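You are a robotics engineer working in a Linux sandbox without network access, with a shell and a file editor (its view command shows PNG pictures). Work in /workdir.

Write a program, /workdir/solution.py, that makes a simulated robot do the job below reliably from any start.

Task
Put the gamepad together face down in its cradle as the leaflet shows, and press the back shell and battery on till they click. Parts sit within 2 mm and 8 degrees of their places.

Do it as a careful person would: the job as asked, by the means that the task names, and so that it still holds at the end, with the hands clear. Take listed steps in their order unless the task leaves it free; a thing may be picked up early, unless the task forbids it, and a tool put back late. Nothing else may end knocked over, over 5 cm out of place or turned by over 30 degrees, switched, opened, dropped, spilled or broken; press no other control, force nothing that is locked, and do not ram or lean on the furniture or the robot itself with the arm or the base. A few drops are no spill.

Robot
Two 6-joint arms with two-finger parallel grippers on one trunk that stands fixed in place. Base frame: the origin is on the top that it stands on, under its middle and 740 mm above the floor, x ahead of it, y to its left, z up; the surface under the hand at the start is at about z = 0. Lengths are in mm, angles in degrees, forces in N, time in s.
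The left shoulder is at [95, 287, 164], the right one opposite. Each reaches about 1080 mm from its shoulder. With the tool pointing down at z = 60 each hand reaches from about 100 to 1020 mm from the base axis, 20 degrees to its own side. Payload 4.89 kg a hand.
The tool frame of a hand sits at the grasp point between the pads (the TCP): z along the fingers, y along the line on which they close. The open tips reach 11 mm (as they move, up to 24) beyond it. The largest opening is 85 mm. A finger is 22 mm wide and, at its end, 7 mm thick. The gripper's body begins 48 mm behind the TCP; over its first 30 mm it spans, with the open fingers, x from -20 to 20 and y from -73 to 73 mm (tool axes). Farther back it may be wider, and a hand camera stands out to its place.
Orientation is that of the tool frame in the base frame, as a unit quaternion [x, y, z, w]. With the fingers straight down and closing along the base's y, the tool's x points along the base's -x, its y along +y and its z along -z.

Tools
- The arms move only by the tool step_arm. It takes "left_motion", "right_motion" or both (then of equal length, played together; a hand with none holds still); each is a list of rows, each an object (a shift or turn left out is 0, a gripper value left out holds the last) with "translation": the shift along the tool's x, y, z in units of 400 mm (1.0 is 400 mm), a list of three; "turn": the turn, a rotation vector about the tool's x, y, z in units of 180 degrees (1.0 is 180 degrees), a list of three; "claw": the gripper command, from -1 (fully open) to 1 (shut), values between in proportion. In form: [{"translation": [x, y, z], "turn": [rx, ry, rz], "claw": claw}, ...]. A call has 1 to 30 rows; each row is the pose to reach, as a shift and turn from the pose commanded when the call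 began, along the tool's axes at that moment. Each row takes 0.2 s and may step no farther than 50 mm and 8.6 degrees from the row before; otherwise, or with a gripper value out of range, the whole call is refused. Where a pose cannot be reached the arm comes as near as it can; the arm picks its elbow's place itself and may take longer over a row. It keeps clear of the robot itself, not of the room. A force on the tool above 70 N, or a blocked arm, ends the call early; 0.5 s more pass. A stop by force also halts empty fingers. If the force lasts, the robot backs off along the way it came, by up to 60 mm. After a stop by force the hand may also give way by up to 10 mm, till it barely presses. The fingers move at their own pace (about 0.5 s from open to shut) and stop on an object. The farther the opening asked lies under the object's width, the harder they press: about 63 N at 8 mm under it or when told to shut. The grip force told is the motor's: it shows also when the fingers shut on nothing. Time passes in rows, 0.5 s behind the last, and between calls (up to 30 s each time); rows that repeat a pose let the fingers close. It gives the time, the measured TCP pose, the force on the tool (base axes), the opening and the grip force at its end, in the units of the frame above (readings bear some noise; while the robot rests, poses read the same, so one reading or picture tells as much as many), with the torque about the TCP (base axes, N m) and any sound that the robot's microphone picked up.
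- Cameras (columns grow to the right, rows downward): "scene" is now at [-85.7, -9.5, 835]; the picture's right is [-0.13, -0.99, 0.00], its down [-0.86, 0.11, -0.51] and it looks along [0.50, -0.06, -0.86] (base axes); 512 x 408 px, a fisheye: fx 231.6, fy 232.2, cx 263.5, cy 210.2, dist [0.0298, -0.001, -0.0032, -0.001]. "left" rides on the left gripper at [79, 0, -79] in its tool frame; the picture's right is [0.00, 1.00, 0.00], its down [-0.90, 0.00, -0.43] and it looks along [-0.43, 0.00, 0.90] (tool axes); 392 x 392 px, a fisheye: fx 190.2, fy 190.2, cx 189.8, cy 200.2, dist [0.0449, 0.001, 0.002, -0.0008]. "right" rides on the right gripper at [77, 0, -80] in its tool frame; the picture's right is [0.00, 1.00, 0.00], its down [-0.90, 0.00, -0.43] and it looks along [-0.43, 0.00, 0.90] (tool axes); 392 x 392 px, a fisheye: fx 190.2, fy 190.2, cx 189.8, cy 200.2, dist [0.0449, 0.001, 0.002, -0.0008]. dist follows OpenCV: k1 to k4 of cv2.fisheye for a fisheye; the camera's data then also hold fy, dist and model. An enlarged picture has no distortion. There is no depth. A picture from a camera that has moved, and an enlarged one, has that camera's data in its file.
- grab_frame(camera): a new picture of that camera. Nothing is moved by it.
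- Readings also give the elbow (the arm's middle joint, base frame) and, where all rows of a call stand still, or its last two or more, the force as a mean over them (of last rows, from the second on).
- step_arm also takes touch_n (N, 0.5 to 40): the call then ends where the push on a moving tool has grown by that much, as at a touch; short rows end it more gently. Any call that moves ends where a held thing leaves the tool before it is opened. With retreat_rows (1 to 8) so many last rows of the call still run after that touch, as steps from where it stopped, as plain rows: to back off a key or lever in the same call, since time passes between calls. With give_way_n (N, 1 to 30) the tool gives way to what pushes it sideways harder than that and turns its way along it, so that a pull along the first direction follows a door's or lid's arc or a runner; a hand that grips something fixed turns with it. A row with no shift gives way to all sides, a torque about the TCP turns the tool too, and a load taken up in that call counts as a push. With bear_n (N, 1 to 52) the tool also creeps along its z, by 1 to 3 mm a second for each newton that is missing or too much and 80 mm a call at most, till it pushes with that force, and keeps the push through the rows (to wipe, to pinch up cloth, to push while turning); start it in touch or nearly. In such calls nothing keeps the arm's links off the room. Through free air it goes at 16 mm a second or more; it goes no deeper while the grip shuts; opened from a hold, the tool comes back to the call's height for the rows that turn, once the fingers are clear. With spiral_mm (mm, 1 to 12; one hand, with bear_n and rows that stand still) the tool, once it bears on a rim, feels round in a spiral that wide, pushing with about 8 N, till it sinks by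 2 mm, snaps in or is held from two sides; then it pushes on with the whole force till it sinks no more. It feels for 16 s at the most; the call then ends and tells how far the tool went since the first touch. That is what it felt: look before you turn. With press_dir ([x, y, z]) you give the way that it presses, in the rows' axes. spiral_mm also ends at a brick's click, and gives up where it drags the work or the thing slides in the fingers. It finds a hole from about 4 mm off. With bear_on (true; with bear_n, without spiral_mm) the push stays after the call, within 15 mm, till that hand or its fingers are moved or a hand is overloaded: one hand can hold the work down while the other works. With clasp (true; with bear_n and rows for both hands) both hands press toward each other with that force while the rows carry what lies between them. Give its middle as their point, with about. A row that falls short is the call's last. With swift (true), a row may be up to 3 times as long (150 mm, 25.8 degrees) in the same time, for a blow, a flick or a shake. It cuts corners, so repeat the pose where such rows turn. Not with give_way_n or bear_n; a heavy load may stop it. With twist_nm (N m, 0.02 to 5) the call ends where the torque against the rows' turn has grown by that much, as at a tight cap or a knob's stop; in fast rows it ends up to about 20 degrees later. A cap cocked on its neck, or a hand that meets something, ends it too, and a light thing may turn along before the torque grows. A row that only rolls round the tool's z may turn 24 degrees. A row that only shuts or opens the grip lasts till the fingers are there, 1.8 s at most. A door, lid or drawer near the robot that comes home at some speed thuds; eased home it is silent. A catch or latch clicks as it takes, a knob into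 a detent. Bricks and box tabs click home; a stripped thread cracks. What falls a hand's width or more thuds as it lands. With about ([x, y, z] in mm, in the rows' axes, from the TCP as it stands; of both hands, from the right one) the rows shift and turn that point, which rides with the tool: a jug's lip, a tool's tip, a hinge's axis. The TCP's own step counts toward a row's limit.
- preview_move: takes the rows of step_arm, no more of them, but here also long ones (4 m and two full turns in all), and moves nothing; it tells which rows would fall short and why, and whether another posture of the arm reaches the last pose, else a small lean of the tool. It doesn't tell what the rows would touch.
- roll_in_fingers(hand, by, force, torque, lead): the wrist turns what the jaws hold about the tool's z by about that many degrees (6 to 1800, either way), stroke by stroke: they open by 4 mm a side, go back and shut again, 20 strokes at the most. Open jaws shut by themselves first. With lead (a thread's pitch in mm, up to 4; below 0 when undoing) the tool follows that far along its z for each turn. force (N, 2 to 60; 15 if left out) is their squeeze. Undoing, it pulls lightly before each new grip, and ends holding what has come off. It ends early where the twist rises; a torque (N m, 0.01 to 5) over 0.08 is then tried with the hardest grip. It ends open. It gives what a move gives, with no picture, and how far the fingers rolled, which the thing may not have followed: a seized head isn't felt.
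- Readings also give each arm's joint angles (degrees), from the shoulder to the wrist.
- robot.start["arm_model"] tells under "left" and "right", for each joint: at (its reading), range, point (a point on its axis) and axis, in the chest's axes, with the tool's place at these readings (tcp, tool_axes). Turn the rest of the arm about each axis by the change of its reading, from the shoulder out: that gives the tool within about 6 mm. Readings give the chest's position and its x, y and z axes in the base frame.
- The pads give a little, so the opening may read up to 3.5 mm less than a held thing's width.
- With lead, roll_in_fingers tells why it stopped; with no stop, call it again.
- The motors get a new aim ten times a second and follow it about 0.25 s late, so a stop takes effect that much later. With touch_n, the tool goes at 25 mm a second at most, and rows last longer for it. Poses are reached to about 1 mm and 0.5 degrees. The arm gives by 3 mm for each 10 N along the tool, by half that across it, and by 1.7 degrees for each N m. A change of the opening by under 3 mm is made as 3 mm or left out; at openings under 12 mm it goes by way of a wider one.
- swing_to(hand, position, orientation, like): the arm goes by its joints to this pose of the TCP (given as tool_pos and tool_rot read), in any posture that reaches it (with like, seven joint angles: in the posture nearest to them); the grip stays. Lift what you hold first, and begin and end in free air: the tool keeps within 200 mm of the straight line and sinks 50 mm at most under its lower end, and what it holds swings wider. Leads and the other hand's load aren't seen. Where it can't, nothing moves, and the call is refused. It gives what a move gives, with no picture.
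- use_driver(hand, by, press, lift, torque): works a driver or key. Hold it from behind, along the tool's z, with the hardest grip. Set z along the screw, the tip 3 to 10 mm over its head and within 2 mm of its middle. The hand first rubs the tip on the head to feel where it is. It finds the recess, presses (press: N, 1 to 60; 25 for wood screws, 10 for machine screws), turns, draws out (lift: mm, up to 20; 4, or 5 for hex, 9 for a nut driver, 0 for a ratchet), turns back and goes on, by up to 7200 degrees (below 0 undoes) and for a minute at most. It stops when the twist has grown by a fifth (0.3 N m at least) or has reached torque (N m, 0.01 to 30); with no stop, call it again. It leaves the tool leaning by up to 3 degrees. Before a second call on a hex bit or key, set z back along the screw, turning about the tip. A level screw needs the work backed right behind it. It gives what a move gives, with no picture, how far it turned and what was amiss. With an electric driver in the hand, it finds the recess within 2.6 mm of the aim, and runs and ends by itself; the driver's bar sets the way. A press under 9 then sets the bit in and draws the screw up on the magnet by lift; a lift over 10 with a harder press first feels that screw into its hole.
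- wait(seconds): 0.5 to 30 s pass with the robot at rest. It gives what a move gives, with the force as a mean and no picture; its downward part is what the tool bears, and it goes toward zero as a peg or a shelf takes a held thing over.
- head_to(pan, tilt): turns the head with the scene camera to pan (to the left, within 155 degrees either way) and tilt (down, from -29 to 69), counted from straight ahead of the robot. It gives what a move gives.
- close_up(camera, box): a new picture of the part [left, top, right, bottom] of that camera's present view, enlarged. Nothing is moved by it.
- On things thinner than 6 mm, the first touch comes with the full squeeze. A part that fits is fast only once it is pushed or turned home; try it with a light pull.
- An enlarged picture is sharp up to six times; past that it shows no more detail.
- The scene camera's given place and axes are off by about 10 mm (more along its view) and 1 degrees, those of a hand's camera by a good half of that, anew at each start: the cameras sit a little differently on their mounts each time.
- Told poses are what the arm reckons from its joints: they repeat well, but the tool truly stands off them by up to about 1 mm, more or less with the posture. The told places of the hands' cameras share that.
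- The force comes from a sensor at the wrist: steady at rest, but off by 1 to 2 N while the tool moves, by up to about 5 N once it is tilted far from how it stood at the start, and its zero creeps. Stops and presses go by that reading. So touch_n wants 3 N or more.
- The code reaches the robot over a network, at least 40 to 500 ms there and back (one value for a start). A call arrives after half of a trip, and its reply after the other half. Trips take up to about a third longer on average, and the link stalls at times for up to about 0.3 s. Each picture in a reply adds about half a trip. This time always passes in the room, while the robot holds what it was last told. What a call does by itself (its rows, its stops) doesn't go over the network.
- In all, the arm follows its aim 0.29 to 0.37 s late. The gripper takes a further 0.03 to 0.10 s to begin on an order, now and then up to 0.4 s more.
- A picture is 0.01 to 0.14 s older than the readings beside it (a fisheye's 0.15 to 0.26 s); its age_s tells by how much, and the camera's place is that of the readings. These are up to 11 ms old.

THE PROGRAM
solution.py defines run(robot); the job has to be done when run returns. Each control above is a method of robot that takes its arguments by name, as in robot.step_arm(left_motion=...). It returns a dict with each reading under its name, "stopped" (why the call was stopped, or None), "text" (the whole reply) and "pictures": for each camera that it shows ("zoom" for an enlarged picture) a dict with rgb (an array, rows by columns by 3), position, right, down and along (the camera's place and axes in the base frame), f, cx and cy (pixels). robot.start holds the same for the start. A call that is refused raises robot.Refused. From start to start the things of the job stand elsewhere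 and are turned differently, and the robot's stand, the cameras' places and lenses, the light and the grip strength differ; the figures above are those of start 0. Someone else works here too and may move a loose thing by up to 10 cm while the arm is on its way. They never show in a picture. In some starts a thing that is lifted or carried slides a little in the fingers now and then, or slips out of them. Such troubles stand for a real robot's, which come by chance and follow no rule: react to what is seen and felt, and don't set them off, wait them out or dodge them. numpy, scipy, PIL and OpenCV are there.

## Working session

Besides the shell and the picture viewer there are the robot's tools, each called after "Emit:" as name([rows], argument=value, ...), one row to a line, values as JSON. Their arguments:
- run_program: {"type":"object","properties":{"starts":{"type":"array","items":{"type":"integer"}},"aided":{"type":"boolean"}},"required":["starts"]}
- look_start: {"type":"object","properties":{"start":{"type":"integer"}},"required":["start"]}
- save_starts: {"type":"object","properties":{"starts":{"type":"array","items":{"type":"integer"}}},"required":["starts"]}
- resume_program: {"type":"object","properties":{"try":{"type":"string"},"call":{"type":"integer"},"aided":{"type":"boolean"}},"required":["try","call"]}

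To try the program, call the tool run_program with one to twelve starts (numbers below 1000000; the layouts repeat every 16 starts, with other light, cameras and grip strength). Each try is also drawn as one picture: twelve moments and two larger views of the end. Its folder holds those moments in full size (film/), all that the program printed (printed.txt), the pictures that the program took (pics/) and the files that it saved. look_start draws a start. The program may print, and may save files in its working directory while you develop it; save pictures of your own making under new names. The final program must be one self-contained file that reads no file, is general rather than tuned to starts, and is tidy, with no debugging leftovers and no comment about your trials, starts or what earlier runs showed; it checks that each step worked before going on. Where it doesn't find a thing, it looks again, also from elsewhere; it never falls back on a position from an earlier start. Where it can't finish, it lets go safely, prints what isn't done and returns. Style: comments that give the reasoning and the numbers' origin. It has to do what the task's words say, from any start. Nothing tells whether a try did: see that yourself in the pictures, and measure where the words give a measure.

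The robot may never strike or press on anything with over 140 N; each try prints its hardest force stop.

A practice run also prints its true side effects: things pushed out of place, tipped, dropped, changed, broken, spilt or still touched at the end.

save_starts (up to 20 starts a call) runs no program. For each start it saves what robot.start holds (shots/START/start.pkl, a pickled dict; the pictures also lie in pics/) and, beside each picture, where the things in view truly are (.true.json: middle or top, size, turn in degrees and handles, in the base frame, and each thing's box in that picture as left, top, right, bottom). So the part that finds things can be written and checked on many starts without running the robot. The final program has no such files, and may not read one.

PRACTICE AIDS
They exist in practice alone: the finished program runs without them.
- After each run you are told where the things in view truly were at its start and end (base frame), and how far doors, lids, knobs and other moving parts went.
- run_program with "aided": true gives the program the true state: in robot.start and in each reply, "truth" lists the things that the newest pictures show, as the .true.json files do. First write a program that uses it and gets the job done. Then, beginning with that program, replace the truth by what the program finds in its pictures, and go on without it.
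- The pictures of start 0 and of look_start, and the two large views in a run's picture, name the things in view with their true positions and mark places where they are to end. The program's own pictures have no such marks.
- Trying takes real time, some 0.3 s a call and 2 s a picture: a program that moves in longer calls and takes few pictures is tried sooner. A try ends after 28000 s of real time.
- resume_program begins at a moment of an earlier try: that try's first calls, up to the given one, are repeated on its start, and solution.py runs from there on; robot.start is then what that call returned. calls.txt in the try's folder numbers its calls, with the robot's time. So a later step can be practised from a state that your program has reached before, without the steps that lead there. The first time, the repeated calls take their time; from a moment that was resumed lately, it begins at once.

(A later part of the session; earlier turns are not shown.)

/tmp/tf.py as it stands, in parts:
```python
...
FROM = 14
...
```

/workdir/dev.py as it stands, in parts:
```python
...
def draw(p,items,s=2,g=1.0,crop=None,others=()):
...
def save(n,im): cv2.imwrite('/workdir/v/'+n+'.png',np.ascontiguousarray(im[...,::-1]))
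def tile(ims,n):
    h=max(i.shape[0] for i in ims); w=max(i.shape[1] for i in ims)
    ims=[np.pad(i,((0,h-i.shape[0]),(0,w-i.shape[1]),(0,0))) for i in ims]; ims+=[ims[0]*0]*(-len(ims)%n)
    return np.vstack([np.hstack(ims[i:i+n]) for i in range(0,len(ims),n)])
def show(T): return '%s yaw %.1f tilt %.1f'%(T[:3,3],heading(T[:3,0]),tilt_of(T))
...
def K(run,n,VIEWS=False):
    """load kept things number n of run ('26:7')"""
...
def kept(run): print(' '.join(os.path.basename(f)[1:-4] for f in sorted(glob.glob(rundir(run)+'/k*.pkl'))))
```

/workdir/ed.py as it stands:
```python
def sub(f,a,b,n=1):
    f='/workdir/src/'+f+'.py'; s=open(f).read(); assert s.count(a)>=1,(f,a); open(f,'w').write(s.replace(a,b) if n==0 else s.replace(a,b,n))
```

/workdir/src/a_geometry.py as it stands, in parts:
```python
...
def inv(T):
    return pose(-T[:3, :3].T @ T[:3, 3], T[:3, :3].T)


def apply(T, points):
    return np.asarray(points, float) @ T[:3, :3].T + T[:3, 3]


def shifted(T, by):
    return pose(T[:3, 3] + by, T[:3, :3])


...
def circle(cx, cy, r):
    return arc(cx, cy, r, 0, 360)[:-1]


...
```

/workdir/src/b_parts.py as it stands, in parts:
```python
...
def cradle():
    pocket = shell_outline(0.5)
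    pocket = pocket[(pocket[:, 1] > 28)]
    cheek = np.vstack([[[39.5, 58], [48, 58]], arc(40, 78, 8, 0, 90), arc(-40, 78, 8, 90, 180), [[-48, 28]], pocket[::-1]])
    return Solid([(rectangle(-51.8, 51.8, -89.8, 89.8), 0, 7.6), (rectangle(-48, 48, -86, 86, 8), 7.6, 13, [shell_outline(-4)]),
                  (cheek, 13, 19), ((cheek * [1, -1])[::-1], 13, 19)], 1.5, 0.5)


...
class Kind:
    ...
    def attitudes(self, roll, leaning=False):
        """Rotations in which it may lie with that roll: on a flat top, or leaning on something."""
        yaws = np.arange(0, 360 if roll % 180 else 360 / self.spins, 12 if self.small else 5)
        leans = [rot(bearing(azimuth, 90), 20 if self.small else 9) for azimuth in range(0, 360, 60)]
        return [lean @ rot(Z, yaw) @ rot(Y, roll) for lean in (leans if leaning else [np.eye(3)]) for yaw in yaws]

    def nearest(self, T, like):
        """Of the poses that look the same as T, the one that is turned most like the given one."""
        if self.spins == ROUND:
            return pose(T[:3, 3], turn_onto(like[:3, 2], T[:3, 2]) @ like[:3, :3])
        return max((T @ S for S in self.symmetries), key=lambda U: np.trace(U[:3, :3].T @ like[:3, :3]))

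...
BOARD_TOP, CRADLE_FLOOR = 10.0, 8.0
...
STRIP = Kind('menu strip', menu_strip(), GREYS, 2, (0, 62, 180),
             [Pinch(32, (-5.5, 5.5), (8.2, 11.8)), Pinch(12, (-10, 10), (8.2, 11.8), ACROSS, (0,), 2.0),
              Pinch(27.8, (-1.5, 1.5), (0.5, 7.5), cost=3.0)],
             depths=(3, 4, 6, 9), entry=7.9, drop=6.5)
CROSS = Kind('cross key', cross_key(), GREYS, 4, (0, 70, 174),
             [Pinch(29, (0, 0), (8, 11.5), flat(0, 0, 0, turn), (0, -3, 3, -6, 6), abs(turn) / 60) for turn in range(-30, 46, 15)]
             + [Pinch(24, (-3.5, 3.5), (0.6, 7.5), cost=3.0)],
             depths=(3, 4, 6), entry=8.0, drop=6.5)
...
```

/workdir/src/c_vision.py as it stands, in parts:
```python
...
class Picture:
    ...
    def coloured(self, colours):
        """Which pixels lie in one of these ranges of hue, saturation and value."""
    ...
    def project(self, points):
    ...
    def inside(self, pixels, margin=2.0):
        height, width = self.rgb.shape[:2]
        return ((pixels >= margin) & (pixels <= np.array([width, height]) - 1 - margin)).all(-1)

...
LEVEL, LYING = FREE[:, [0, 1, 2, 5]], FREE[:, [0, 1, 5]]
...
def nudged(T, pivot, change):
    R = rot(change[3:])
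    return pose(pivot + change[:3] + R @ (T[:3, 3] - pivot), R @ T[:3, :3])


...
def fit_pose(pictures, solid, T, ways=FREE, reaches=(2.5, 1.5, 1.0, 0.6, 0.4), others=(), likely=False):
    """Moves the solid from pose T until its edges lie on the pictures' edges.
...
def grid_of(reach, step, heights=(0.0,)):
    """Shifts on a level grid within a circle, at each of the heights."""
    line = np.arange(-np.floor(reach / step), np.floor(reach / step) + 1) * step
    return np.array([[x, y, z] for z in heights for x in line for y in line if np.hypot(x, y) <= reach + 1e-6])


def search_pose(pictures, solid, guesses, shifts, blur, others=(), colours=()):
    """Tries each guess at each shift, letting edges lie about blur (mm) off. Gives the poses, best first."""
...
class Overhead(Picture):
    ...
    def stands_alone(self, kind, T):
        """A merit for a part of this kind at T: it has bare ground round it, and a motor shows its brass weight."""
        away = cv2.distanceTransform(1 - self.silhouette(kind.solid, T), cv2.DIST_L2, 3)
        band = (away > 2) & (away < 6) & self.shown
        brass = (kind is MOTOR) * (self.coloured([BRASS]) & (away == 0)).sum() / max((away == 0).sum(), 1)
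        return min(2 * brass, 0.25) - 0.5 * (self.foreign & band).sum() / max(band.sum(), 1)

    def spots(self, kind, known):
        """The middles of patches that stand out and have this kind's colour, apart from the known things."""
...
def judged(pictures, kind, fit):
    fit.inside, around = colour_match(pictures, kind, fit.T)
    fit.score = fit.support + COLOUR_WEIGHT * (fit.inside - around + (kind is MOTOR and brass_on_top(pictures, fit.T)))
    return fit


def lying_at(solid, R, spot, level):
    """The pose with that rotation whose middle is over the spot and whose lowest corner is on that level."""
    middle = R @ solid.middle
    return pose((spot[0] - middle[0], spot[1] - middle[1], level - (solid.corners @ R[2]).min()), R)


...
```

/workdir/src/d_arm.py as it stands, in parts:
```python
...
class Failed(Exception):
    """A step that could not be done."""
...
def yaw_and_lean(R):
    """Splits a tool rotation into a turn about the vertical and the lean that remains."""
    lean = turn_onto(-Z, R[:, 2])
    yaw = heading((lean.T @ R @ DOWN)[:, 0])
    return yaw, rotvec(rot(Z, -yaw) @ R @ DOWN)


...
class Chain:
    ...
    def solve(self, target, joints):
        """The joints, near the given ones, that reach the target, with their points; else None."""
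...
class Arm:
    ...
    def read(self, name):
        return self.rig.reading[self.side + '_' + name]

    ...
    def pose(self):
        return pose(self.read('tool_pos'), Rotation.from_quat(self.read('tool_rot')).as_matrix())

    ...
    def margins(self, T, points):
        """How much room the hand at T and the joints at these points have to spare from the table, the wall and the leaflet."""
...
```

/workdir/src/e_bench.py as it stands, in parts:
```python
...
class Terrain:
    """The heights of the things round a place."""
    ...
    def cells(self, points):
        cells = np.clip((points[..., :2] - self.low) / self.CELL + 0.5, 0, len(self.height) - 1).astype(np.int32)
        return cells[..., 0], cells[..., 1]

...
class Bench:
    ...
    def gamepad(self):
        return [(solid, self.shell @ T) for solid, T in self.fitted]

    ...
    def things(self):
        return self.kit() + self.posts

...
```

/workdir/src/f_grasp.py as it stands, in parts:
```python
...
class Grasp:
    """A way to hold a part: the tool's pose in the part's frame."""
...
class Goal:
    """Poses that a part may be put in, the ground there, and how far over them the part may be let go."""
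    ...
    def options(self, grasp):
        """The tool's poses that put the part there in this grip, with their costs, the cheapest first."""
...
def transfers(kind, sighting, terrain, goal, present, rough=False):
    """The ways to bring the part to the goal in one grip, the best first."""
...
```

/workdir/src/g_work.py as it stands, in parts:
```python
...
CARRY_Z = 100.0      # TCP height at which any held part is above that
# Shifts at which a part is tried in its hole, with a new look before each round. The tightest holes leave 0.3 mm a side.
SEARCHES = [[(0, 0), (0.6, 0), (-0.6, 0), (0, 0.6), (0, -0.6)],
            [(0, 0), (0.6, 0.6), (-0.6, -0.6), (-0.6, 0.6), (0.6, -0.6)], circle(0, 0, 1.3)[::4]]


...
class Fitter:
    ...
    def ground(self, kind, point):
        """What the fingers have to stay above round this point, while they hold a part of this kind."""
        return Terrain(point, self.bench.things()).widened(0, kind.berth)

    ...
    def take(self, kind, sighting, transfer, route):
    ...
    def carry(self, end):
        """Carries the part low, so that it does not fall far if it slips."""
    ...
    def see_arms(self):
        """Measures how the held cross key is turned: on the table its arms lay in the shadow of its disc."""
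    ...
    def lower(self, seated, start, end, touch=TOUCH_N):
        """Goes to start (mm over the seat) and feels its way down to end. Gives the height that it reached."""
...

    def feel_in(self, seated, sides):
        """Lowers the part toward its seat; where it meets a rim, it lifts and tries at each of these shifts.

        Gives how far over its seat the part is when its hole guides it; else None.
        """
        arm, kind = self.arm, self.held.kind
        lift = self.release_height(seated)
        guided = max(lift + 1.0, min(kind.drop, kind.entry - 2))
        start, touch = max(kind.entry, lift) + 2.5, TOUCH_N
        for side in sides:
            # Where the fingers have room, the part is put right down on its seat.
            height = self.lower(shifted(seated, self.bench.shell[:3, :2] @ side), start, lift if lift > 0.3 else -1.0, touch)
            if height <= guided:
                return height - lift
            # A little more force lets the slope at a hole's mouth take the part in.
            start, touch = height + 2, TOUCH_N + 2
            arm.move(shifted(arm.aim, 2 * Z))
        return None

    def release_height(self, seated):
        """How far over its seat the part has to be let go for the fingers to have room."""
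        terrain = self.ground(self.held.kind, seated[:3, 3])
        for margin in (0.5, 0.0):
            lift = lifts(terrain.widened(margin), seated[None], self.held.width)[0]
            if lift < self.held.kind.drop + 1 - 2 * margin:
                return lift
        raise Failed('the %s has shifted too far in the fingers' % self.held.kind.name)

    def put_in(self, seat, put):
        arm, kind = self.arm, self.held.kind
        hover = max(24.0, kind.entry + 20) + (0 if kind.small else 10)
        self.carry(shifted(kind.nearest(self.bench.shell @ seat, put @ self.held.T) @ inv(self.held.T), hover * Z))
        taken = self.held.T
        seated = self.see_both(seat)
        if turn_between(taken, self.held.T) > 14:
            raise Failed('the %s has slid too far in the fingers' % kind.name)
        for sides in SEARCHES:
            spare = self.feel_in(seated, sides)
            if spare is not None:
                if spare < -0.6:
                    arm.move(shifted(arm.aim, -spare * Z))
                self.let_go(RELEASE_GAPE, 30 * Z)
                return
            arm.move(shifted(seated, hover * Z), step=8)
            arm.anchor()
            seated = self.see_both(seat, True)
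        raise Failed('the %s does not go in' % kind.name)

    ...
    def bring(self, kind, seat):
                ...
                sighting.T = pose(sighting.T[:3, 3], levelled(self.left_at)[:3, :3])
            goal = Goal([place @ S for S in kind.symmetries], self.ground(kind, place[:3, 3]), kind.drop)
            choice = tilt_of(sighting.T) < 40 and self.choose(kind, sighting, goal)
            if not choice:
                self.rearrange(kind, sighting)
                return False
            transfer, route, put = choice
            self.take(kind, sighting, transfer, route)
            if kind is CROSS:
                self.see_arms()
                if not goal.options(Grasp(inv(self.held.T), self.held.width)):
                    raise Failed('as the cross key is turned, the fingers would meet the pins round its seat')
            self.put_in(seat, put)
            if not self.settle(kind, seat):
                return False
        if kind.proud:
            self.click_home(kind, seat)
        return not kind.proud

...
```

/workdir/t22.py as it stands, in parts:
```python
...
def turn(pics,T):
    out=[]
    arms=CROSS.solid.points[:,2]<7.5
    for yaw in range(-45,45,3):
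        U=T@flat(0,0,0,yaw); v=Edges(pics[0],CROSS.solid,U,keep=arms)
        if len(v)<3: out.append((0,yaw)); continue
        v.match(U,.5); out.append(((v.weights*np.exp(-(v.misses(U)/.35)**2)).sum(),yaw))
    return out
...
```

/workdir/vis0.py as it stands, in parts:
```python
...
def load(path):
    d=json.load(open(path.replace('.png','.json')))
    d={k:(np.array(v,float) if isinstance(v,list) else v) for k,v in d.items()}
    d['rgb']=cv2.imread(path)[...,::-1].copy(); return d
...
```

```bash
cd /workdir && cat > e.py <<'EOF'
from ed import sub
sub('g_work', """# Shifts at which a part is tried in its hole, with a new look before each round. The tightest holes leave 0.3 mm a side.
SEARCHES = [[(0, 0), (0.6, 0), (-0.6, 0), (0, 0.6), (0, -0.6)],
            [(0, 0), (0.6, 0.6), (-0.6, -0.6), (-0.6, 0.6), (0.6, -0.6)], circle(0, 0, 1.3)[::4]]
""", """# Shifts and turns at which a part is tried in its hole, with a new look before each round.
# The tightest holes leave 0.3 mm a side, which is 1.5 degrees at the cross key's arms.
SEARCHES = [[(0, 0, 0), (0.6, 0, 0), (-0.6, 0, 0), (0, 0.6, 0), (0, -0.6, 0)],
            [(0, 0, 0), (0, 0, 1.5), (0, 0, -1.5), (0.6, 0.6, 0), (-0.6, -0.6, 0), (-0.6, 0.6, 0), (0.6, -0.6, 0)],
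            [(x, y, 0) for x, y in circle(0, 0, 1.3)[::4]]]
""")
sub('g_work', """        \"\"\"Lowers the part toward its seat; where it meets a rim, it lifts and tries at each of these shifts.
""", """        \"\"\"Lowers the part toward its seat; where it meets a rim, it lifts and tries at the next shift and turn.
""")
sub('g_work', "def feel_in(self, seated, sides):", "def feel_in(self, seated, search):")
sub('g_work', """        for side in sides:
            # Where the fingers have room, the part is put right down on its seat.
            height = self.lower(shifted(seated, self.bench.shell[:3, :2] @ side), start, lift if lift > 0.3 else -1.0, touch)
""", """        for x, y, turn in search:
            tried = nudged(seated, apply(seated @ self.held.T, kind.solid.middle), np.r_[x, y, 0, 0, 0, turn])
            # Where the fingers have room, the part is put right down on its seat.
            height = self.lower(tried, start, lift if lift > 0.3 else -1.0, touch)
""")
sub('g_work', """        for sides in SEARCHES:
            spare = self.feel_in(seated, sides)
""", """        for search in SEARCHES:
            spare = self.feel_in(seated, search)
""")
sub('g_work', """        raise Failed('the %s has shifted too far in the fingers' % self.held.kind.name)
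""", """        raise Failed('as the %s sits in the fingers, they have no room at its seat' % self.held.kind.name)
""")
sub('g_work', """        self.carry(shifted(kind.nearest(self.bench.shell @ seat, put @ self.held.T) @ inv(self.held.T), hover * Z))
""", """        if kind is CROSS:
            self.see_arms()
        seated = kind.nearest(self.bench.shell @ seat, put @ self.held.T) @ inv(self.held.T)
        self.carry(shifted(seated, max(hover, self.release_height(seated)) * Z))
""")
sub('g_work', """            if kind is CROSS:
                self.see_arms()
                if not goal.options(Grasp(inv(self.held.T), self.held.width)):
                    raise Failed('as the cross key is turned, the fingers would meet the pins round its seat')
""", "")
EOF
python3 e.py; sed -n '/===== face/,/===== white/p' runs/052_start30006/log.txt | cut -c1-170
```

```text
[  57] ===== face shell t 60.4
[ 332] examine face shell [ 394. -310.   24.] -> [393.68, -310.15, 13.26] y1.0 t0.0 support 0.15 inside 0.89 score 0.46
[ 333]   share 0.21 sunk 0.00
[ 465] examine face shell [ 429. -243.   20.] -> [432.72, -246.1, 10.03] y-61.9 t0.0 support 0.05 inside 0.84 score 0.19
[ 466]   share 0.08 sunk 0.00
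[ 513] examine face shell [431. 105.  24.] -> [429.04, 108.98, 13.14] y-4.8 t10.1 support 0.46 inside 0.76 score 0.59
[ 513]   share 0.67 sunk 0.00
[ 545] drag [16.  4.  0.  0.  0.  0.]
[ 603] examine face shell [435. 111.  22.] -> [432.74, 111.05, 12.43] y-5.8 t10.1 support 0.47 inside 0.77 score 0.61
[ 604]   share 0.68 sunk 0.00
[ 646] drag [12.  4.  0.  0.  0.  0.]
[ 694] examine face shell [446. 115.  22.] -> [433.68, 111.5, 12.02] y-5.9 t10.0 support 0.49 inside 0.77 score 0.62
[ 695]   share 0.68 sunk 0.00
[ 735] drag [-8.03  5.95  0.    0.    0.    0.  ]
[ 782] examine face shell [427. 117.  22.] -> [429.05, 111.05, 12.78] y-4.3 t9.9 support 0.46 inside 0.75 score 0.59
[ 784]   share 0.69 sunk 0.00
[ 844] drag [ 2.03 -9.79  0.    0.    0.    0.  ]
[ 893] examine face shell [433. 101.  23.] -> [429.3, 110.96, 12.85] y-4.3 t10.1 support 0.48 inside 0.76 score 0.61
[ 894]   share 0.68 sunk 0.00
[ 933] drag [5.2  8.54 0.   0.   0.   0.  ]
[ 980] examine face shell [436. 120.  23.] -> [428.69, 111.39, 13.25] y-5.2 t10.0 support 0.47 inside 0.76 score 0.61
[ 981]   share 0.68 sunk 0.00
[1029] drag [-9.62 -2.74  0.    0.    0.    0.  ]
[1197] examine face shell [421. 109.  23.] -> [424.13, 110.95, 14.11] y-63.4 t10.1 support 0.50 inside 0.75 score 0.68
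[1198]   share 0.70 sunk 0.00
[1226] chose False cost 1.9 w 56 lean 10/0 yaw 27/90 refused 1 [ 0.  11.  13.4]
[1233] again [0.31 0.41 0.  ] turn 0.2 tilt 10.1 support 0.53 share 0.67 in 0.52
[1237] down [0.33 0.34 0.05] 0.30 [0.4 0.8 1.4] None
[1240] closed 56.0 28.1 [0.2 0.5 1.5]
[1252] held [-0.23  0.04 -0.19] [-0.5  0.1 -0. ] support 0.47 share 0.63
[1253] gamepad [-0.01  0.01 -0.57] [ 0.  0. 13.] 0.00 support 0.54 0.54
[1261] begin [0.07 0.16 0.12] [-0.54 -0.09 -0.22] [-0.3  0.5  0. ]
[1267] lower to -1.0: [0.37 0.13 0.17] [ 0.7 -0.5  0.5] stopped in row 15 (right hand): the force on the tool change
[1278] CHECK face shell [0.32 0.03 0.47] [-0.2 -0.1 -0. ] support 0.52 share 0.69 raised 0.53
[1278] ===== green button t 566.1
[1314] examine green button [337. 126.  15.] -> [331.09, 129.52, 22.54] y179.0 t179.5 support 0.48 inside 0.60 score 0.72
[1314]   share 0.81 sunk 0.00
[1331] examine green button [229. 207.   6.] -> [235.84, 212.87, 5.97] y-91.2 t83.4 support 0.13 inside 0.20 score 0.15
[1332]   share 0.27 sunk 0.00
[1398] examine green button [-19.  49.   1.] -> [-20.83, 43.2, 0.7] y75.1 t77.5 support 0.16 inside 0.06 score 0.17
[1399]   share 0.38 sunk 0.27
[1461] examine green button [330. 129.  17.] -> [331.51, 129.44, 22.9] y178.4 t179.6 support 0.44 inside 0.72 score 0.72
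[1461]   share 0.85 sunk 0.00
[1477] examine green button [189. 227.   7.] -> [189.7, 227.87, 12.37] y-168.7 t179.6 support 0.54 inside 0.00 score 0.54
[1477]   share 0.84 sunk 0.00
[1506] examine green button [ -38. -147.    7.] -> [-26.44, -153.1, 4.8] y-0.5 t100.0 support 0.15 inside 0.25 score 0.19
[1506]   share 0.28 sunk 0.00
[1736] examine green button [332. 132.  16.] -> [331.09, 129.46, 22.28] y-167.0 t179.6 support 0.48 inside 0.69 score 0.75
[1736]   share 0.83 sunk 0.00
[1756] chose False cost 11.7 w 11 lean 30/50 yaw 89/60 refused 0 [ 1.2 -0.  25.7]
[1760] again [ 0.3   0.86 -0.  ] turn 1.3 tilt 178.9 support 0.58 share 0.90 in 0.60
[1763] down [-0.02  0.69  0.05] 0.29 [ 0.5  0.2 -1.7] None
[1767] closed 11.5 27.0 [ 0.9  0.5 -2. ]
[1784] begin [ 0.  0. -0.] [0. 0. 0.] [0.3 1.2 3.2]
[1787] lower to 0.0: [-0.3  0.  -0.2] [-0.3 -0.4 -0.4] None
[1805] examine green button [364. -36.  19.] -> [368.11, -25.95, 14.9] y-147.5 t80.2 support 0.43 inside 0.71 score 0.71
[1806]   share 0.81 sunk 0.00
[1818] chose False cost 8.3 w 14 lean 20/60 yaw 60/-90 refused 0 [-3.5 -0.  25.1]
[1823] again [ 0.26  0.34 -0.02] turn 0.3 tilt 80.0 support 0.59 share 0.92 in 0.94
[1827] down [ 0.11  0.33 -0.3 ] 0.14 [-0.1  0.1 -0.6] None
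[1829] closed 14.0 16.4 [ 0.4  0.  -1.1]
[1852] begin [ 0.    0.   -0.22] [0. 0. 0.] [ 2.4  1.5 -4.2]
[1857] lower to 0.0: [ 0.   -0.05  0.83] [-0.4  0.1  1.1] None
[1911] examine green button [364. -35.  17.] -> [363.62, -36.82, 10.02] y8.2 t0.0 support 0.32 inside 0.83 score 0.65
[1911]   share 0.81 sunk 0.00
[1943] chose False cost 6.6 w 14 lean 0/0 yaw 60/-0 refused 0 [ 0.   0.  28.3]
[1948] again [-0.28  0.67  0.  ] turn 0.8 tilt 0.0 support 0.54 share 0.90 in 0.73
[1951] down [-0.32  0.36  0.13] 0.28 [-0.5  0.4  0.7] None
[1952] closed 14.0 16.7 [-0.4  0.   0.9]
[1964] held [-0.78  0.14  0.01] [-0.3 -0.2 -0. ] support 0.61 share 0.83
[1964] gamepad [ 0.41 -0.17 -0.06] [ 0.    0.08 12.96] -0.04 support 0.53 0.53
[1971] begin [-0.1   0.12  0.14] [-0.1   0.06 -0.12] [-1.   0.4  0.6]
[1976] lower to 7.4: [-0.1   0.02  7.54] [ 0.2 -0.3  0.3] None
[1988] gamepad [ 0.41 -0.23 -0.13] [ 0.19  0.76 12.96] 0.06 support 0.54 0.52
[1989] CHECK green button [ 0.03  0.3  -0.45] [-0.3  0.1  0.2] support 0.68 share 0.95 raised 0.62
[1989] ===== white button t 970.2
```

```bash
cd /workdir && python3 -c "
exec(open('dev.py').read()); kept('52:30006')" | cut -c1-400; cat > t57.py <<'EOF'
exec(open('dev.py').read())
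import sys
f,kind,s,poses,tool,joints=K('52:30006',5)
b=f.bench; arm=f.arm
print(kind.name,show(s.T),s.T[:3,2],len(s.clutter))
terrain=Terrain(s.T[:3,3],b.things())
goal=Goal(poses,f.ground(kind,poses[0][:3,3]),kind.drop)
tr=transfers(kind,s,terrain,goal,tool)
print(len(tr))
class R: wall_y=b.cradle[1,3]-630
arm.rig=R
for t in tr[:12]:
    y,l=yaw_and_lean(t.take[:3,:3])
    g=joints.copy(); 
    sol=None
    for j5 in (-180,-90,0,90,180):
        g[5]=j5; sol=sol or arm.chain.solve(t.take,g)
    print('%.1f'%t.cost,t.take[:3,3],'yaw %.0f'%y,l.round(), sol and arm.margins(t.take,sol[1]), sol and arm.margins(t.take@pose(-40*Z),arm.chain.solve(t.take@pose(-40*Z),sol[0])[1]))
b,pics,kind,spot,T=K('52:30006',4)
save('a',tile([draw(p,[(kind.solid,T)],1) for p in pics],3))
EOF
python3 t57.py
```

```text
001_survey 002_examine 003_examine 004_examine 005_choose 006_choose 007_choose 008_choose 009_choose 010_choose 011_choose 012_choose 013_choose 014_examine 015_choose 016_choose 017_choose 018_choose 019_choose 020_choose 021_choose 022_choose 023_choose 024_examine 025_choose 026_choose 027_choose 028_choose 029_choose 030_choose 031_choose 032_choose 033_choose 034_examine 035_choose 036_choos
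face shell [429.04 108.98  13.14] yaw -4.8 tilt 10.1 [0.18 0.01 0.98] 2268
24
5.5 [444.67 118.52  33.59] yaw 88 [11. 31.  0.] [ 53.37 479.57 782.59 -13.87   7.19] [ 86.96 486.99 802.71  -6.36  14.62]
5.7 [444.67 118.52  33.59] yaw -92 [-11. -31.  -0.] [ 53.37 479.57 808.58 -13.87   7.19] [ 86.96 486.99 828.71  -6.36  14.62]
6.2 [444.66 115.23  35.06] yaw 87 [10. 21.  0.] [ 65.5  450.13 761.02 -11.17  12.6 ] [102.2  451.5  774.86  -2.31  21.43]
6.3 [444.66 115.23  35.06] yaw -93 [-10. -21.  -0.] [ 65.5  450.13 805.29 -11.17  12.6 ] [102.2  451.5  819.14  -2.31  21.43]
6.8 [443.92 108.21  34.23] yaw 85 [10.  1.  0.] [ 74.14 398.14 721.98  -8.02  19.52] [113.41 387.67 722.2    2.69  30.24]
7.0 [443.92 108.21  34.23] yaw -95 [-10.  -1.  -0.] [ 74.14 398.14 793.69  -8.02  19.52] [113.41 387.67 793.91   2.69  30.24]
7.2 [444.49 111.73  35.77] yaw 86 [10. 11.  0.] [ 72.97 422.3  740.58  -9.06  16.9 ] [111.61 417.74 747.72   0.87  26.83]
7.2 [444.19 108.22  35.71] yaw 85 [10.  1.  0.] [ 75.62 397.73 721.98  -7.62  19.92] [114.89 387.32 722.21   3.1   30.65]
7.3 [444.37 114.71  33.68] yaw 87 [10. 21.  0.] [ 64.12 450.12 760.5  -11.5   12.27] [100.82 451.41 774.34  -2.64  21.1 ]
7.3 [444.49 111.73  35.77] yaw -94 [-10. -11.  -0.] [ 72.97 422.3  801.8   -9.06  16.9 ] [111.61 417.74 808.94   0.87  26.83]
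7.4 [444.19 108.22  35.71] yaw -95 [-10.  -1.  -0.] [ 75.62 397.73 793.7   -7.62  19.92] [114.89 387.32 793.92   3.1   30.65]
7.5 [444.37 114.71  33.68] yaw -93 [-10. -21.  -0.] [ 64.12 450.12 804.78 -11.5   12.27] [100.82 451.41 818.62  -2.64  21.1 ]
```

```bash
cd /workdir && cat > t58.py <<'EOF'
import json,glob
seen={}
for f in glob.glob('shots/*/pics/*.true.json'):
    d=json.load(open(f)); d=d if isinstance(d,list) else d.get('things',d)
    for t in d:
        if 'leaflet' in t.get('name','') or 'face shell' in t.get('name','') or 'back shell' in t.get('name','')or 'battery' in t.get('name',''):
            seen.setdefault(t['name'],{})[int(f.split('/')[1])%16]={k:v for k,v in t.items() if k not in('name','box')}
for k in sorted(seen['gamepad leaflet']): print(k,seen['gamepad leaflet'][k], [seen[n].get(k,{}).get('middle',[0])[0] for n in seen if 'leaf' not in n])
EOF
python3 t58.py
```

```text
0 {'centre': [587.0, -78.0, 133.0], 'size': [420.0, 193.0, 265.0], 'yaw': -89.0, 'tilt': 0, 'foot_top_z': [0.0, 265.0]} [0, 0, 0]
1 {'centre': [575.0, -163.0, 133.0], 'size': [420.0, 193.0, 265.0], 'yaw': -92.0, 'tilt': 0, 'foot_top_z': [0.0, 265.0]} [0, 0, 0]
2 {'centre': [613.0, -20.0, 133.0], 'size': [420.0, 193.0, 265.0], 'yaw': -88.0, 'tilt': 0, 'foot_top_z': [0.0, 265.0]} [0, 0, 0]
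4 {'centre': [614.0, 75.0, 133.0], 'size': [420.0, 193.0, 265.0], 'yaw': -90.0, 'tilt': 0, 'foot_top_z': [0.0, 265.0]} [0, 0, 0]
5 {'centre': [585.0, 11.0, 133.0], 'size': [420.0, 193.0, 265.0], 'yaw': -86.0, 'tilt': 0, 'foot_top_z': [0.0, 265.0]} [0, 0, 0]
6 {'centre': [608.0, -88.0, 133.0], 'size': [420.0, 193.0, 265.0], 'yaw': -92.0, 'tilt': 0, 'foot_top_z': [0.0, 265.0]} [0, 0, 0]
7 {'centre': [603.0, 12.0, 133.0], 'size': [420.0, 193.0, 265.0], 'yaw': -85.0, 'tilt': 0, 'foot_top_z': [0.0, 265.0]} [0, 0, 0]
8 {'centre': [589.0, -22.0, 133.0], 'size': [420.0, 193.0, 265.0], 'yaw': -87.0, 'tilt': 0, 'foot_top_z': [0.0, 265.0]} [0, 0, 0]
10 {'centre': [588.0, 25.0, 133.0], 'size': [420.0, 193.0, 265.0], 'yaw': -85.0, 'tilt': 0, 'foot_top_z': [0.0, 265.0]} [0, 0, 0]
11 {'centre': [587.0, -130.0, 133.0], 'size': [420.0, 193.0, 265.0], 'yaw': -90.0, 'tilt': 0, 'foot_top_z': [0.0, 265.0]} [0, 0, 0]
12 {'centre': [599.0, -105.0, 133.0], 'size': [420.0, 193.0, 265.0], 'yaw': -86.0, 'tilt': 0, 'foot_top_z': [0.0, 265.0]} [0, 0, 0]
13 {'centre': [608.0, -34.0, 133.0], 'size': [420.0, 193.0, 265.0], 'yaw': -90.0, 'tilt': 0, 'foot_top_z': [0.0, 265.0]} [0, 0, 0]
14 {'centre': [601.0, -125.0, 133.0], 'size': [420.0, 193.0, 265.0], 'yaw': -95.0, 'tilt': 0, 'foot_top_z': [0.0, 265.0]} [0, 0, 0]
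15 {'centre': [610.0, 33.0, 133.0], 'size': [420.0, 193.0, 265.0], 'yaw': -89.0, 'tilt': 0, 'foot_top_z': [0.0, 265.0]} [0, 0, 0]
```

```bash
cd /workdir && cat > e.py <<'EOF'
from ed import sub
sub('d_arm', """        # The leaflet leans back from x = 480 on the table to x = 625 at its top, 265 mm up.
        # Up there a light knock would topple it, so 25 mm more are kept free.
""", """        # The leaflet leans back from about x = 500 on the table to x = 645 at its top, 265 mm up.
        # Up there a light knock would topple it, so 45 mm more are kept free.
""")
sub('d_arm', "480 + 0.45 * spots[:, 2]", "500 + 0.37 * spots[:, 2]")
EOF
python3 e.py
cat > brief.sh <<'EOF'
#!/bin/bash
# brief.sh RUN START FROM TO
sed -n "/===== $3/,/===== $4/p" runs/0$1_start$2/log.txt | grep -v "share\b.*sunk\|begin\|gamepad \|again\| down \|closed\| held " | sed 's/^\[ *[0-9]*\] //; s/support/s/; s/inside/i/; s/ score / /; s/examine [a-z]* [a-z]* /ex /; s/stopped in row.*/TOUCH/; s/refused/r/' | cut -c1-120
EOF
chmod +x brief.sh; ./brief.sh 52 2001 white orange; ./brief.sh 52 2001 menu cross
```

```text
===== white button t 241.3
ex [ 49. 108.   6.] -> [49.3, 108.35, -0.46] y11.2 t0.0 s 0.52 i 0.76 0.83
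ex [ 179. -167.    6.] -> [174.38, -162.13, 4.55] y7.5 t27.9 s 0.34 i 0.11 0.38
ex [310. 104.  17.] -> [307.07, 94.65, 19.74] y-98.6 t117.7 s 0.09 i 0.22 0.12
ex [352. 223.   3.] -> [352.88, 226.92, -5.8] y12.4 t22.9 s 0.10 i 0.51 0.20
ex [ 49. 107.   6.] -> [49.12, 108.28, -0.39] y9.1 t0.0 s 0.46 i 0.71 0.74
ex [382.  94.  17.] -> [382.52, 88.67, 14.03] y91.5 t74.6 s 0.17 i 0.27 0.23
ex [242. -48.  24.] -> [223.81, -55.84, 20.82] y11.5 t29.1 s 0.29 i 0.62 0.35
ex [183. 114.   7.] -> [186.57, 113.44, 0.87] y-151.4 t63.9 s 0.23 i 0.13 0.26
ex [ 184. -200.    7.] -> [182.8, -189.21, 3.52] y-96.9 t76.0 s 0.12 i 0.83 0.27
ex [ 222. -261.   17.] -> [223.59, -261.91, 15.97] y4.9 t32.3 s 0.15 i 0.85 0.25
ex [ 50. 107.   6.] -> [49.22, 108.19, -0.18] y11.7 t0.0 s 0.54 i 0.77 0.85
ex [125.  84.   6.] -> [123.74, 84.47, 0.9] y-0.3 t0.0 s 0.21 i 0.08 0.24
ex [218. -19.  32.] -> [219.57, -13.42, 38.78] y85.9 t105.0 s 0.11 i 0.64 0.20
ex [ 210. -195.   16.] -> [206.86, -197.85, 35.24] y108.5 t87.1 s 0.12 i 0.49 0.17
ex [ 241. -180.   28.] -> [251.98, -173.81, 39.75] y-169.2 t146.3 s 0.15 i 0.95 0.25
ex [456.  52.   7.] -> [463.58, 56.32, 11.14] y33.9 t120.7 s 0.06 i 0.95 0.15
ex [214. 227.   7.] -> [213.88, 233.31, 6.16] y-101.2 t85.7 s 0.13 i 0.28 0.17
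ex [ 493. -102.    7.] -> [483.75, -117.48, 1.78] y-25.2 t81.2 s 0.21 i 0.89 0.29
ex [ 50. 108.   6.] -> [49.14, 108.43, 0.22] y-1.2 t0.0 s 0.52 i 0.80 0.84
chose False cost 6.6 w 14 lean 0/0 yaw 30/-90 r 0 [ 0.   0.  28.3]
lower to 0.9: [-0.01 -0.17  1.33] [-0.3 -0.2  0.7] None
CHECK white button [ 0.22  0.07 -0.59] [-0.2  0.2  0.3] s 0.68 share 0.97 raised 0.58
===== orange button t 799.7
===== menu strip t 1000.1
ex [394.  94.  16.] -> [391.7, 100.93, 12.91] y-89.9 t78.8 s 0.27 i 0.95 0.54
ex [394. 159.  15.] -> [398.89, 156.93, 5.75] y89.8 t17.4 s 0.24 i 0.56 0.43
ex [ 185. -210.    6.] -> [191.44, -217.02, 13.25] y-0.2 t0.0 s 0.22 i 0.35 0.29
ex [235. 224.   6.] -> [241.79, 233.42, 3.3] y77.4 t51.8 s 0.08 i 0.98 0.14
ex [ -49. -104.    6.] -> [-52.45, -95.79, -7.14] y-0.1 t14.3 s 0.17 i 0.01 0.18
ex [ 210. -185.   16.] -> [219.11, -189.61, -0.46] y89.7 t0.6 s 0.68 i 0.17 0.64
ex [ 208. -109.   15.] -> [206.42, -113.77, 4.08] y-0.3 t14.3 s 0.64 i 0.10 0.67
ex [209. -40.  16.] -> [203.74, -47.28, 9.47] y-0.5 t47.2 s 0.45 i 0.10 0.46
ex [ 199. -125.   27.] -> [197.27, -122.17, 32.99] y180.0 t161.8 s 0.25 i 0.07 0.27
ex [ 217. -304.   16.] -> [223.06, -302.97, 23.57] y-45.2 t171.9 s 0.11 i 0.55 0.22
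ex [486.  21.   6.] -> [483.86, 10.1, 2.95] y-2.1 t60.1 s 0.26 i 0.41 0.30
ex [483.   3.   6.] -> [491.82, -2.43, 3.32] y-1.9 t25.7 s 0.26 i 0.48 0.31
ex [392.  26.  16.] -> [391.38, 20.87, 6.37] y89.7 t55.2 s 0.27 i 0.67 0.49
ex [397.  97.  16.] -> [391.4, 94.34, 6.29] y89.9 t0.0 s 0.30 i 0.97 0.53
ex [ 490. -178.   15.] -> [489.47, -166.35, 14.32] y0.3 t27.8 s 0.32 i 0.29 0.38
ex [ 484. -341.   15.] -> [488.96, -322.66, 7.19] y-0.9 t23.4 s 0.31 i 0.44 0.37
ex [ 473. -321.    6.] -> [486.59, -311.99, 3.14] y9.7 t20.1 s 0.29 i 0.30 0.34
ex [312.  96.  16.] -> [314.24, 86.14, 7.79] y-180.0 t36.3 s 0.26 i 0.75 0.41
ex [394.  94.  16.] -> [399.28, 93.92, 7.21] y89.9 t0.0 s 0.29 i 0.95 0.56
chose False cost 9.3 w 32 lean 0/0 yaw 90/-0 r 0 [ 2.5  0.  25.7]
hold 28.7 0.1
ex [398.  93.  15.] -> [398.8, 93.96, 7.32] y90.0 t0.0 s 0.29 i 0.94 0.54
ex [400.  93.  16.] -> [390.77, 99.41, 8.21] y-90.1 t30.4 s 0.32 i 0.97 0.55
chose False cost 9.9 w 32 lean 20/10 yaw 90/-0 r 0 [-0.7 -0.  26.6]
hold 28.7 0.0
ex [391. 103.  15.] -> [391.49, 100.22, 10.13] y-90.2 t38.8 s 0.27 i 0.97 0.51
ex [389.  97.  16.] -> [391.1, 96.8, 5.98] y-90.1 t41.9 s 0.38 i 0.81 0.53
ex [181. 105.   5.] -> [185.09, 105.3, 1.94] y170.2 t61.1 s 0.31 i 0.91 0.65
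chose False cost 6.9 w 32 lean 11/40 yaw 170/30 r 2 [ 8.1 -0.  25.9]
lower to 0.0: [-0.01 -0.1   3.7 ] [-0.3  0.   0.4] TOUCH
ex [380. -36.  17.] -> [378.45, -36.86, 9.5] y29.1 t0.0 s 0.32 i 0.94 0.67
chose False cost 4.4 w 32 lean 0/0 yaw 29/-0 r 0 [ 2.5  0.  25.7]
lower to 3.1: [0.11 0.24 3.04] [0.6 0.3 0.2] None
CHECK menu strip [-0.02  0.22  0.12] [ 0.1 -0.3 -0.7] s 0.64 share 0.84 raised 0.63
===== cross key t 1834.2
```

```bash
cd /workdir && python3 -c "
exec(open('dev.py').read()); kept('52:2001')" | tr ' ' '\n' | grep survey | tr '\n' ' '; cat > t59.py <<'EOF'
exec(open('dev.py').read())
import sys
ims=[]
for fn in sorted(glob.glob('runs/052_start2001/k*_survey.pkl'))[3:]:
    n=int(os.path.basename(fn)[1:4])
    b,=K('52:2001',n,True)
    kind=STRIP; true=np.array([181,105,5.])
    for v in b.views:
        if not v.inside(v.project(true[None]))[0]: continue
        c=np.array(v.cells(true[None])).ravel()
        sp=v.spots(kind,b.posts)
        d=np.linalg.norm(sp-true[:2],axis=1).min()
        lo=np.maximum(c-35,0); sl=(slice(lo[0],lo[0]+70),slice(lo[1],lo[1]+70))
        im=v.rgb[sl]; m=np.dstack([v.coloured(kind.colours)[sl],v.odd[sl],v.foreign[sl]]).astype(np.uint8)*255
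        im=(255*(im/255.)**.5).astype(np.uint8)
        ims.append(cv2.resize(np.vstack([im,m]),None,fx=2,fy=2,interpolation=cv2.INTER_NEAREST))
        print(n,v.low,'nearest spot %.0f'%d)
save('a',tile(ims,10))
EOF
python3 t59.py
```

```text
001_survey 016_survey 023_survey 032_survey 039_survey 060_survey 066_survey 075_survey 080_survey 085_survey 32 [-54. -20.] nearest spot 5
39 [-54. -20.] nearest spot 5
66 [-54. -20.] nearest spot 6
75 [-54. -20.] nearest spot 5
80 [-54. -20.] nearest spot 6
85 [-54. -20.] nearest spot 5
```

```bash
cd /workdir && cat > t60.py <<'EOF'
exec(open('dev.py').read())
import sys
ims=[]
for n in (39,66,75):
    b,=K('52:2001',n,True)
    kind=STRIP; true=np.array([181,105,5.])
    if n==39: b.fitted=b.fitted
    known = b.posts + b.vacated + b.gamepad()[1:]
    L=[]
    for view in b.views:
        for spot in view.spots(kind, known):
            x, y, _ = apply(inv(b.board), [*spot, 0])
            if x < 170 and abs(y) < 365:
                level = BOARD_TOP * (abs(x) < 130 and abs(y) < 300) + 0.7 * kind.stand
                guesses = [lying_at(kind.solid, R, spot, level) for roll in kind.rolls for R in kind.attitudes(roll)]
                rough = search_pose([view.source], kind.solid, guesses, grid_of(14,2.), 2., colours=kind.colours)[0]
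                fit = judged([view.source],kind,fit_pose([view.source], kind.solid, rough.T, LYING, (3.0, 2.0, 1.0, 0.6)))
                m=apply(fit.T, kind.solid.middle)
                L.append((fit.score+view.stands_alone(kind,fit.T),fit.support,fit.share,fit.inside,view.stands_alone(kind,fit.T),m,fit.T,view))
    L.sort(key=lambda l:-l[0])
    print(n,len(L))
    for i,l in enumerate(L):
        t=np.linalg.norm((l[5]-true)[:2])<20
        if i<6 or t:
            print('  ',i,'%.2f sup %.2f share %.2f in %.2f alone %.2f'%l[:5],l[5].round(),'TRUE'*int(t))
            if t or i<3:
                p=l[7].source; c=p.project(l[5][None])[0].astype(int)
                im=draw(p,[(kind.solid,l[6])],4,g=2)[::-1,::-1]; im=np.pad(im,((140,140),(140,140),(0,0)))
                ims.append(im[c[1]*4:c[1]*4+280,c[0]*4:c[0]*4+280])
save('a',tile(ims,4))
EOF
python3 t60.py
```

```text
39 78
   0 0.79 sup 0.46 share 0.64 in 1.00 alone -0.02 [394.  94.  16.] 
   1 0.54 sup 0.31 share 0.41 in 0.58 alone 0.00 [394. 159.  15.] 
   2 0.51 sup 0.43 share 0.59 in 0.29 alone -0.01 [ 185. -210.    6.] 
   3 0.49 sup 0.42 share 0.57 in 0.98 alone -0.07 [235. 224.   6.] 
   4 0.49 sup 0.32 share 0.41 in 0.97 alone 0.00 [ -49. -104.    6.] 
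   5 0.47 sup 0.49 share 0.58 in 0.40 alone -0.14 [ 220. -196.   16.] 
   7 0.43 sup 0.28 share 0.38 in 0.66 alone -0.09 [180. 103.   6.] TRUE
66 67
   0 0.74 sup 0.48 share 0.56 in 0.98 alone -0.06 [397.  97.  16.] 
   1 0.49 sup 0.33 share 0.40 in 0.54 alone 0.00 [486.  21.   6.] 
   2 0.48 sup 0.34 share 0.41 in 0.55 alone 0.00 [486.  12.   6.] 
   3 0.47 sup 0.41 share 0.49 in 0.45 alone 0.00 [483.   3.   6.] 
   4 0.45 sup 0.26 share 0.35 in 0.52 alone -0.00 [392.  26.  16.] 
   5 0.42 sup 0.25 share 0.33 in 0.55 alone -0.03 [388. 166.  15.] 
   24 0.23 sup 0.34 share 0.45 in 0.46 alone -0.18 [184. 106.   6.] TRUE
75 64
   0 0.77 sup 0.45 share 0.63 in 1.00 alone -0.02 [394.  94.  16.] 
   1 0.56 sup 0.31 share 0.42 in 0.63 alone 0.00 [394. 158.  15.] 
   2 0.52 sup 0.31 share 0.52 in 0.56 alone -0.00 [394.  26.  16.] 
   3 0.49 sup 0.31 share 0.46 in 0.73 alone -0.11 [179. 103.   6.] TRUE
   4 0.48 sup 0.42 share 0.56 in 0.96 alone -0.09 [234. 224.   6.] 
   5 0.47 sup 0.32 share 0.41 in 0.95 alone 0.00 [ -49. -105.    6.] 
```

View /workdir/v/a.png

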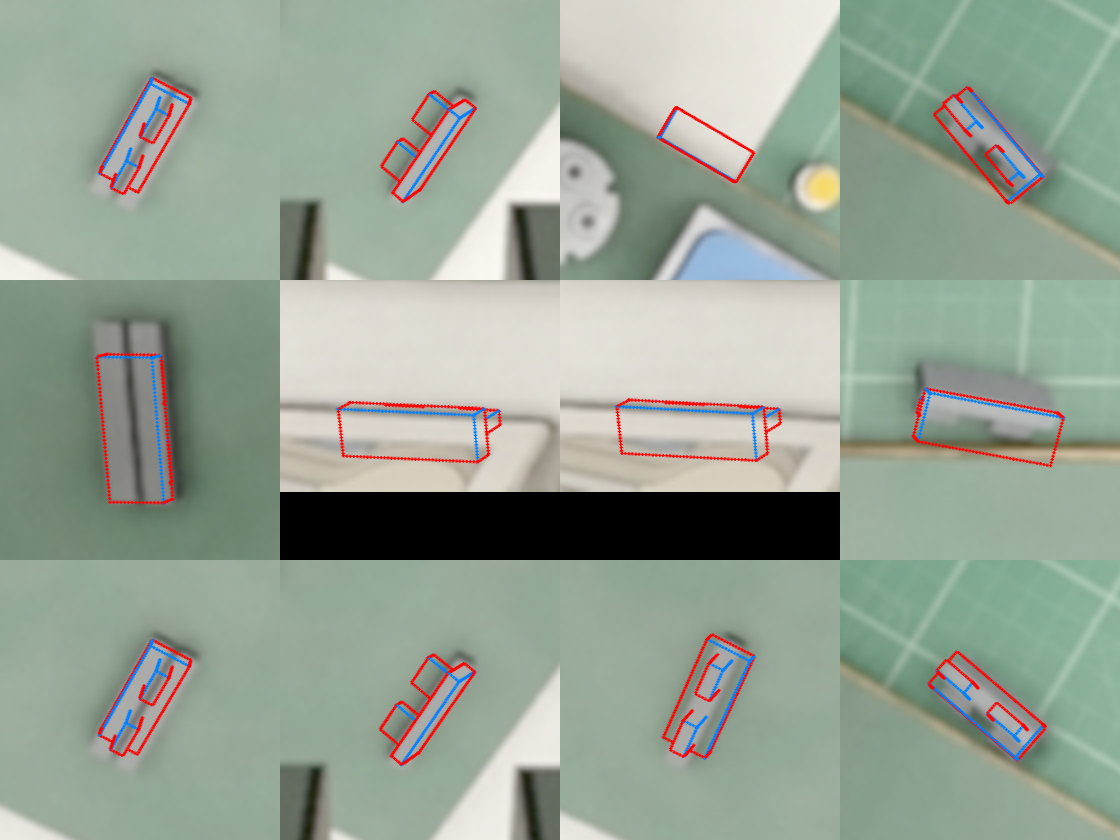

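```bash
cd /workdir && ls runs/052_start2001/ | grep k08[5-9] | tr '\n' ' '; cat > t61.py <<'EOF'
exec(open('dev.py').read())
b,pics,kind,spot,T=K('52:2001',87)
print(show(T),apply(T,kind.solid.middle), apply(T,kind.solid.corners)[:,2].min())
ims=[draw(p,[],2,g=2,crop=100) for p in pics]+[draw(p,[(kind.solid,T)],2,g=2,crop=100) for p in pics]
save('a',tile(ims,3))
for n in (39,66,75):
    b,=K('52:2001',n,True)
    v=[v for v in b.views if v.inside(v.project(T[None,:3,3]))[0]][0]
    fit=judged([v.source],kind,fit_pose([v.source], kind.solid, T, LYING, (1.0, 0.6)))
    print('%.2f %.2f %.2f %.2f'%(fit.score,fit.support,fit.inside,v.stands_alone(kind,fit.T)),show(fit.T))
EOF
python3 t61.py; sed -n '/^def search_pose/,/^def grid_of/p' src/c_vision.py | head -60
```

```text
k085_survey.pkl k086_examine.pkl k087_examine.pkl k088_choose.pkl k089_again.pkl [185.09 105.3    1.94] yaw 170.2 tilt 61.1 [179.91 106.21   4.83] 0.16926401101438082
0.55 0.27 0.70 -0.11 [185.15 104.81   1.94] yaw 169.5 tilt 61.1
0.56 0.26 0.75 -0.14 [185.07 104.55   1.94] yaw 169.8 tilt 61.1
0.56 0.28 0.70 -0.10 [185.24 104.63   1.94] yaw 169.8 tilt 61.1
def search_pose(pictures, solid, guesses, shifts, blur, others=(), colours=()):
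    """Tries each guess at each shift, letting edges lie about blur (mm) off. Gives the poses, best first."""
    tints = [np.pad(picture.coloured(colours), 1) if colours else None for picture in pictures]
    found = []
    for T in guesses:
        score, total = np.zeros(len(shifts)), 1e-6
        for picture, tint in zip(pictures, tints):
            edges = Edges(picture, solid, T, others)
            if len(edges) < 5:
                continue
            stride = len(edges) // 70 + 1
            normals = edges.in_picture(T)[2][::stride]
            direction = np.round(np.arctan2(normals[:, 1], normals[:, 0]) * 8 / np.pi).astype(int) % 8
            shrink = max(1.0, round(blur * edges.scale) / 2)
            maps = picture.edge_maps(shrink)
            pixels = picture.project(apply(T, edges.points[::stride]) + shifts[:, None])
            cells = np.clip((pixels + 0.5) / shrink + 1, 0, np.array(maps.shape[:0:-1]) - 1).astype(int)
            weights = np.where(edges.outline[::stride], 1.0, 0.5) * stride
            score += maps[direction, cells[..., 1], cells[..., 0]] @ weights
            total += weights.sum()
            if colours:
                # The mat's lines are edges too, so the colour just inside the part's edges counts as well.
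                k = edges.index[::2 * stride]
                inner = solid.points[k] - 1.5 * unit(solid.face_a[k] + solid.face_b[k])
                pixels = picture.project(apply(T, inner) + shifts[:, None])
                cells = np.clip(pixels + 1.5, 0, np.array(tint.shape[::-1]) - 1).astype(int)
                score += COLOUR_WEIGHT * weights.sum() * tint[cells[..., 1], cells[..., 0]].mean(1)
        found.append(Fit(shifted(T, shifts[score.argmax()]), score.max() / total))
    return sorted(found, key=lambda fit: -fit.support)


def from_above(picture, low, high, z, cell):
    """The picture laid onto the level z, with rows along x and columns along y, and where it shows that level."""
    x, y = np.meshgrid(np.arange(low[0], high[0], cell), np.arange(low[1], high[1], cell), indexing='ij')
    points = np.stack([x, y, np.broadcast_to(z, x.shape)], -1)
    pixels = picture.project(points)
    ahead = (points - picture.eye) @ picture.camera[:3, 2] > 0
    return sample(picture.rgb, pixels), picture.inside(pixels) & ahead & ~picture.behind_hand(points)


class Overhead(Picture):
    """A picture redrawn as from straight above, a pixel to the millimetre on the kit board's level."""

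    def __init__(self, picture, centre, half, board):
        self.source, self.low = picture, np.round(centre[:2]) - half
        image, self.shown = from_above(picture, self.low, self.low + 2 * half, BOARD_TOP, 1.0)
        eye = picture.eye
        super().__init__({'rgb': image, 'f': eye[2] - BOARD_TOP, 'cx': eye[1] - self.low[1], 'cy': eye[0] - self.low[0]},
                         pose(eye, np.stack([Y, X, -Z], 1)))
        self.white = picture.white
        # The ground is the green board, the green mat or the pale table.
        on_board = cv2.erode(self.silhouette(BOARD, board), np.ones((5, 5))) > 0
        self.foreign = self.solid_patches(~self.coloured([GREEN]) & (on_board | ~self.coloured([PALE])))
        # A part of the ground's own colour still stands out by its shading.
        ground = Picture({'rgb': cv2.medianBlur(image, 45), 'f': 1, 'cx': 0, 'cy': 0}, self.camera)
        self.odd = self.foreign | self.solid_patches(np.linalg.norm(self.smooth - ground.smooth, axis=2) > 28)

    def cells(self, points):
        """The rows and columns at which these points show."""
        cells = np.clip(self.project(points) + 0.5, 0, len(self.rgb) - 1).astype(int)
```

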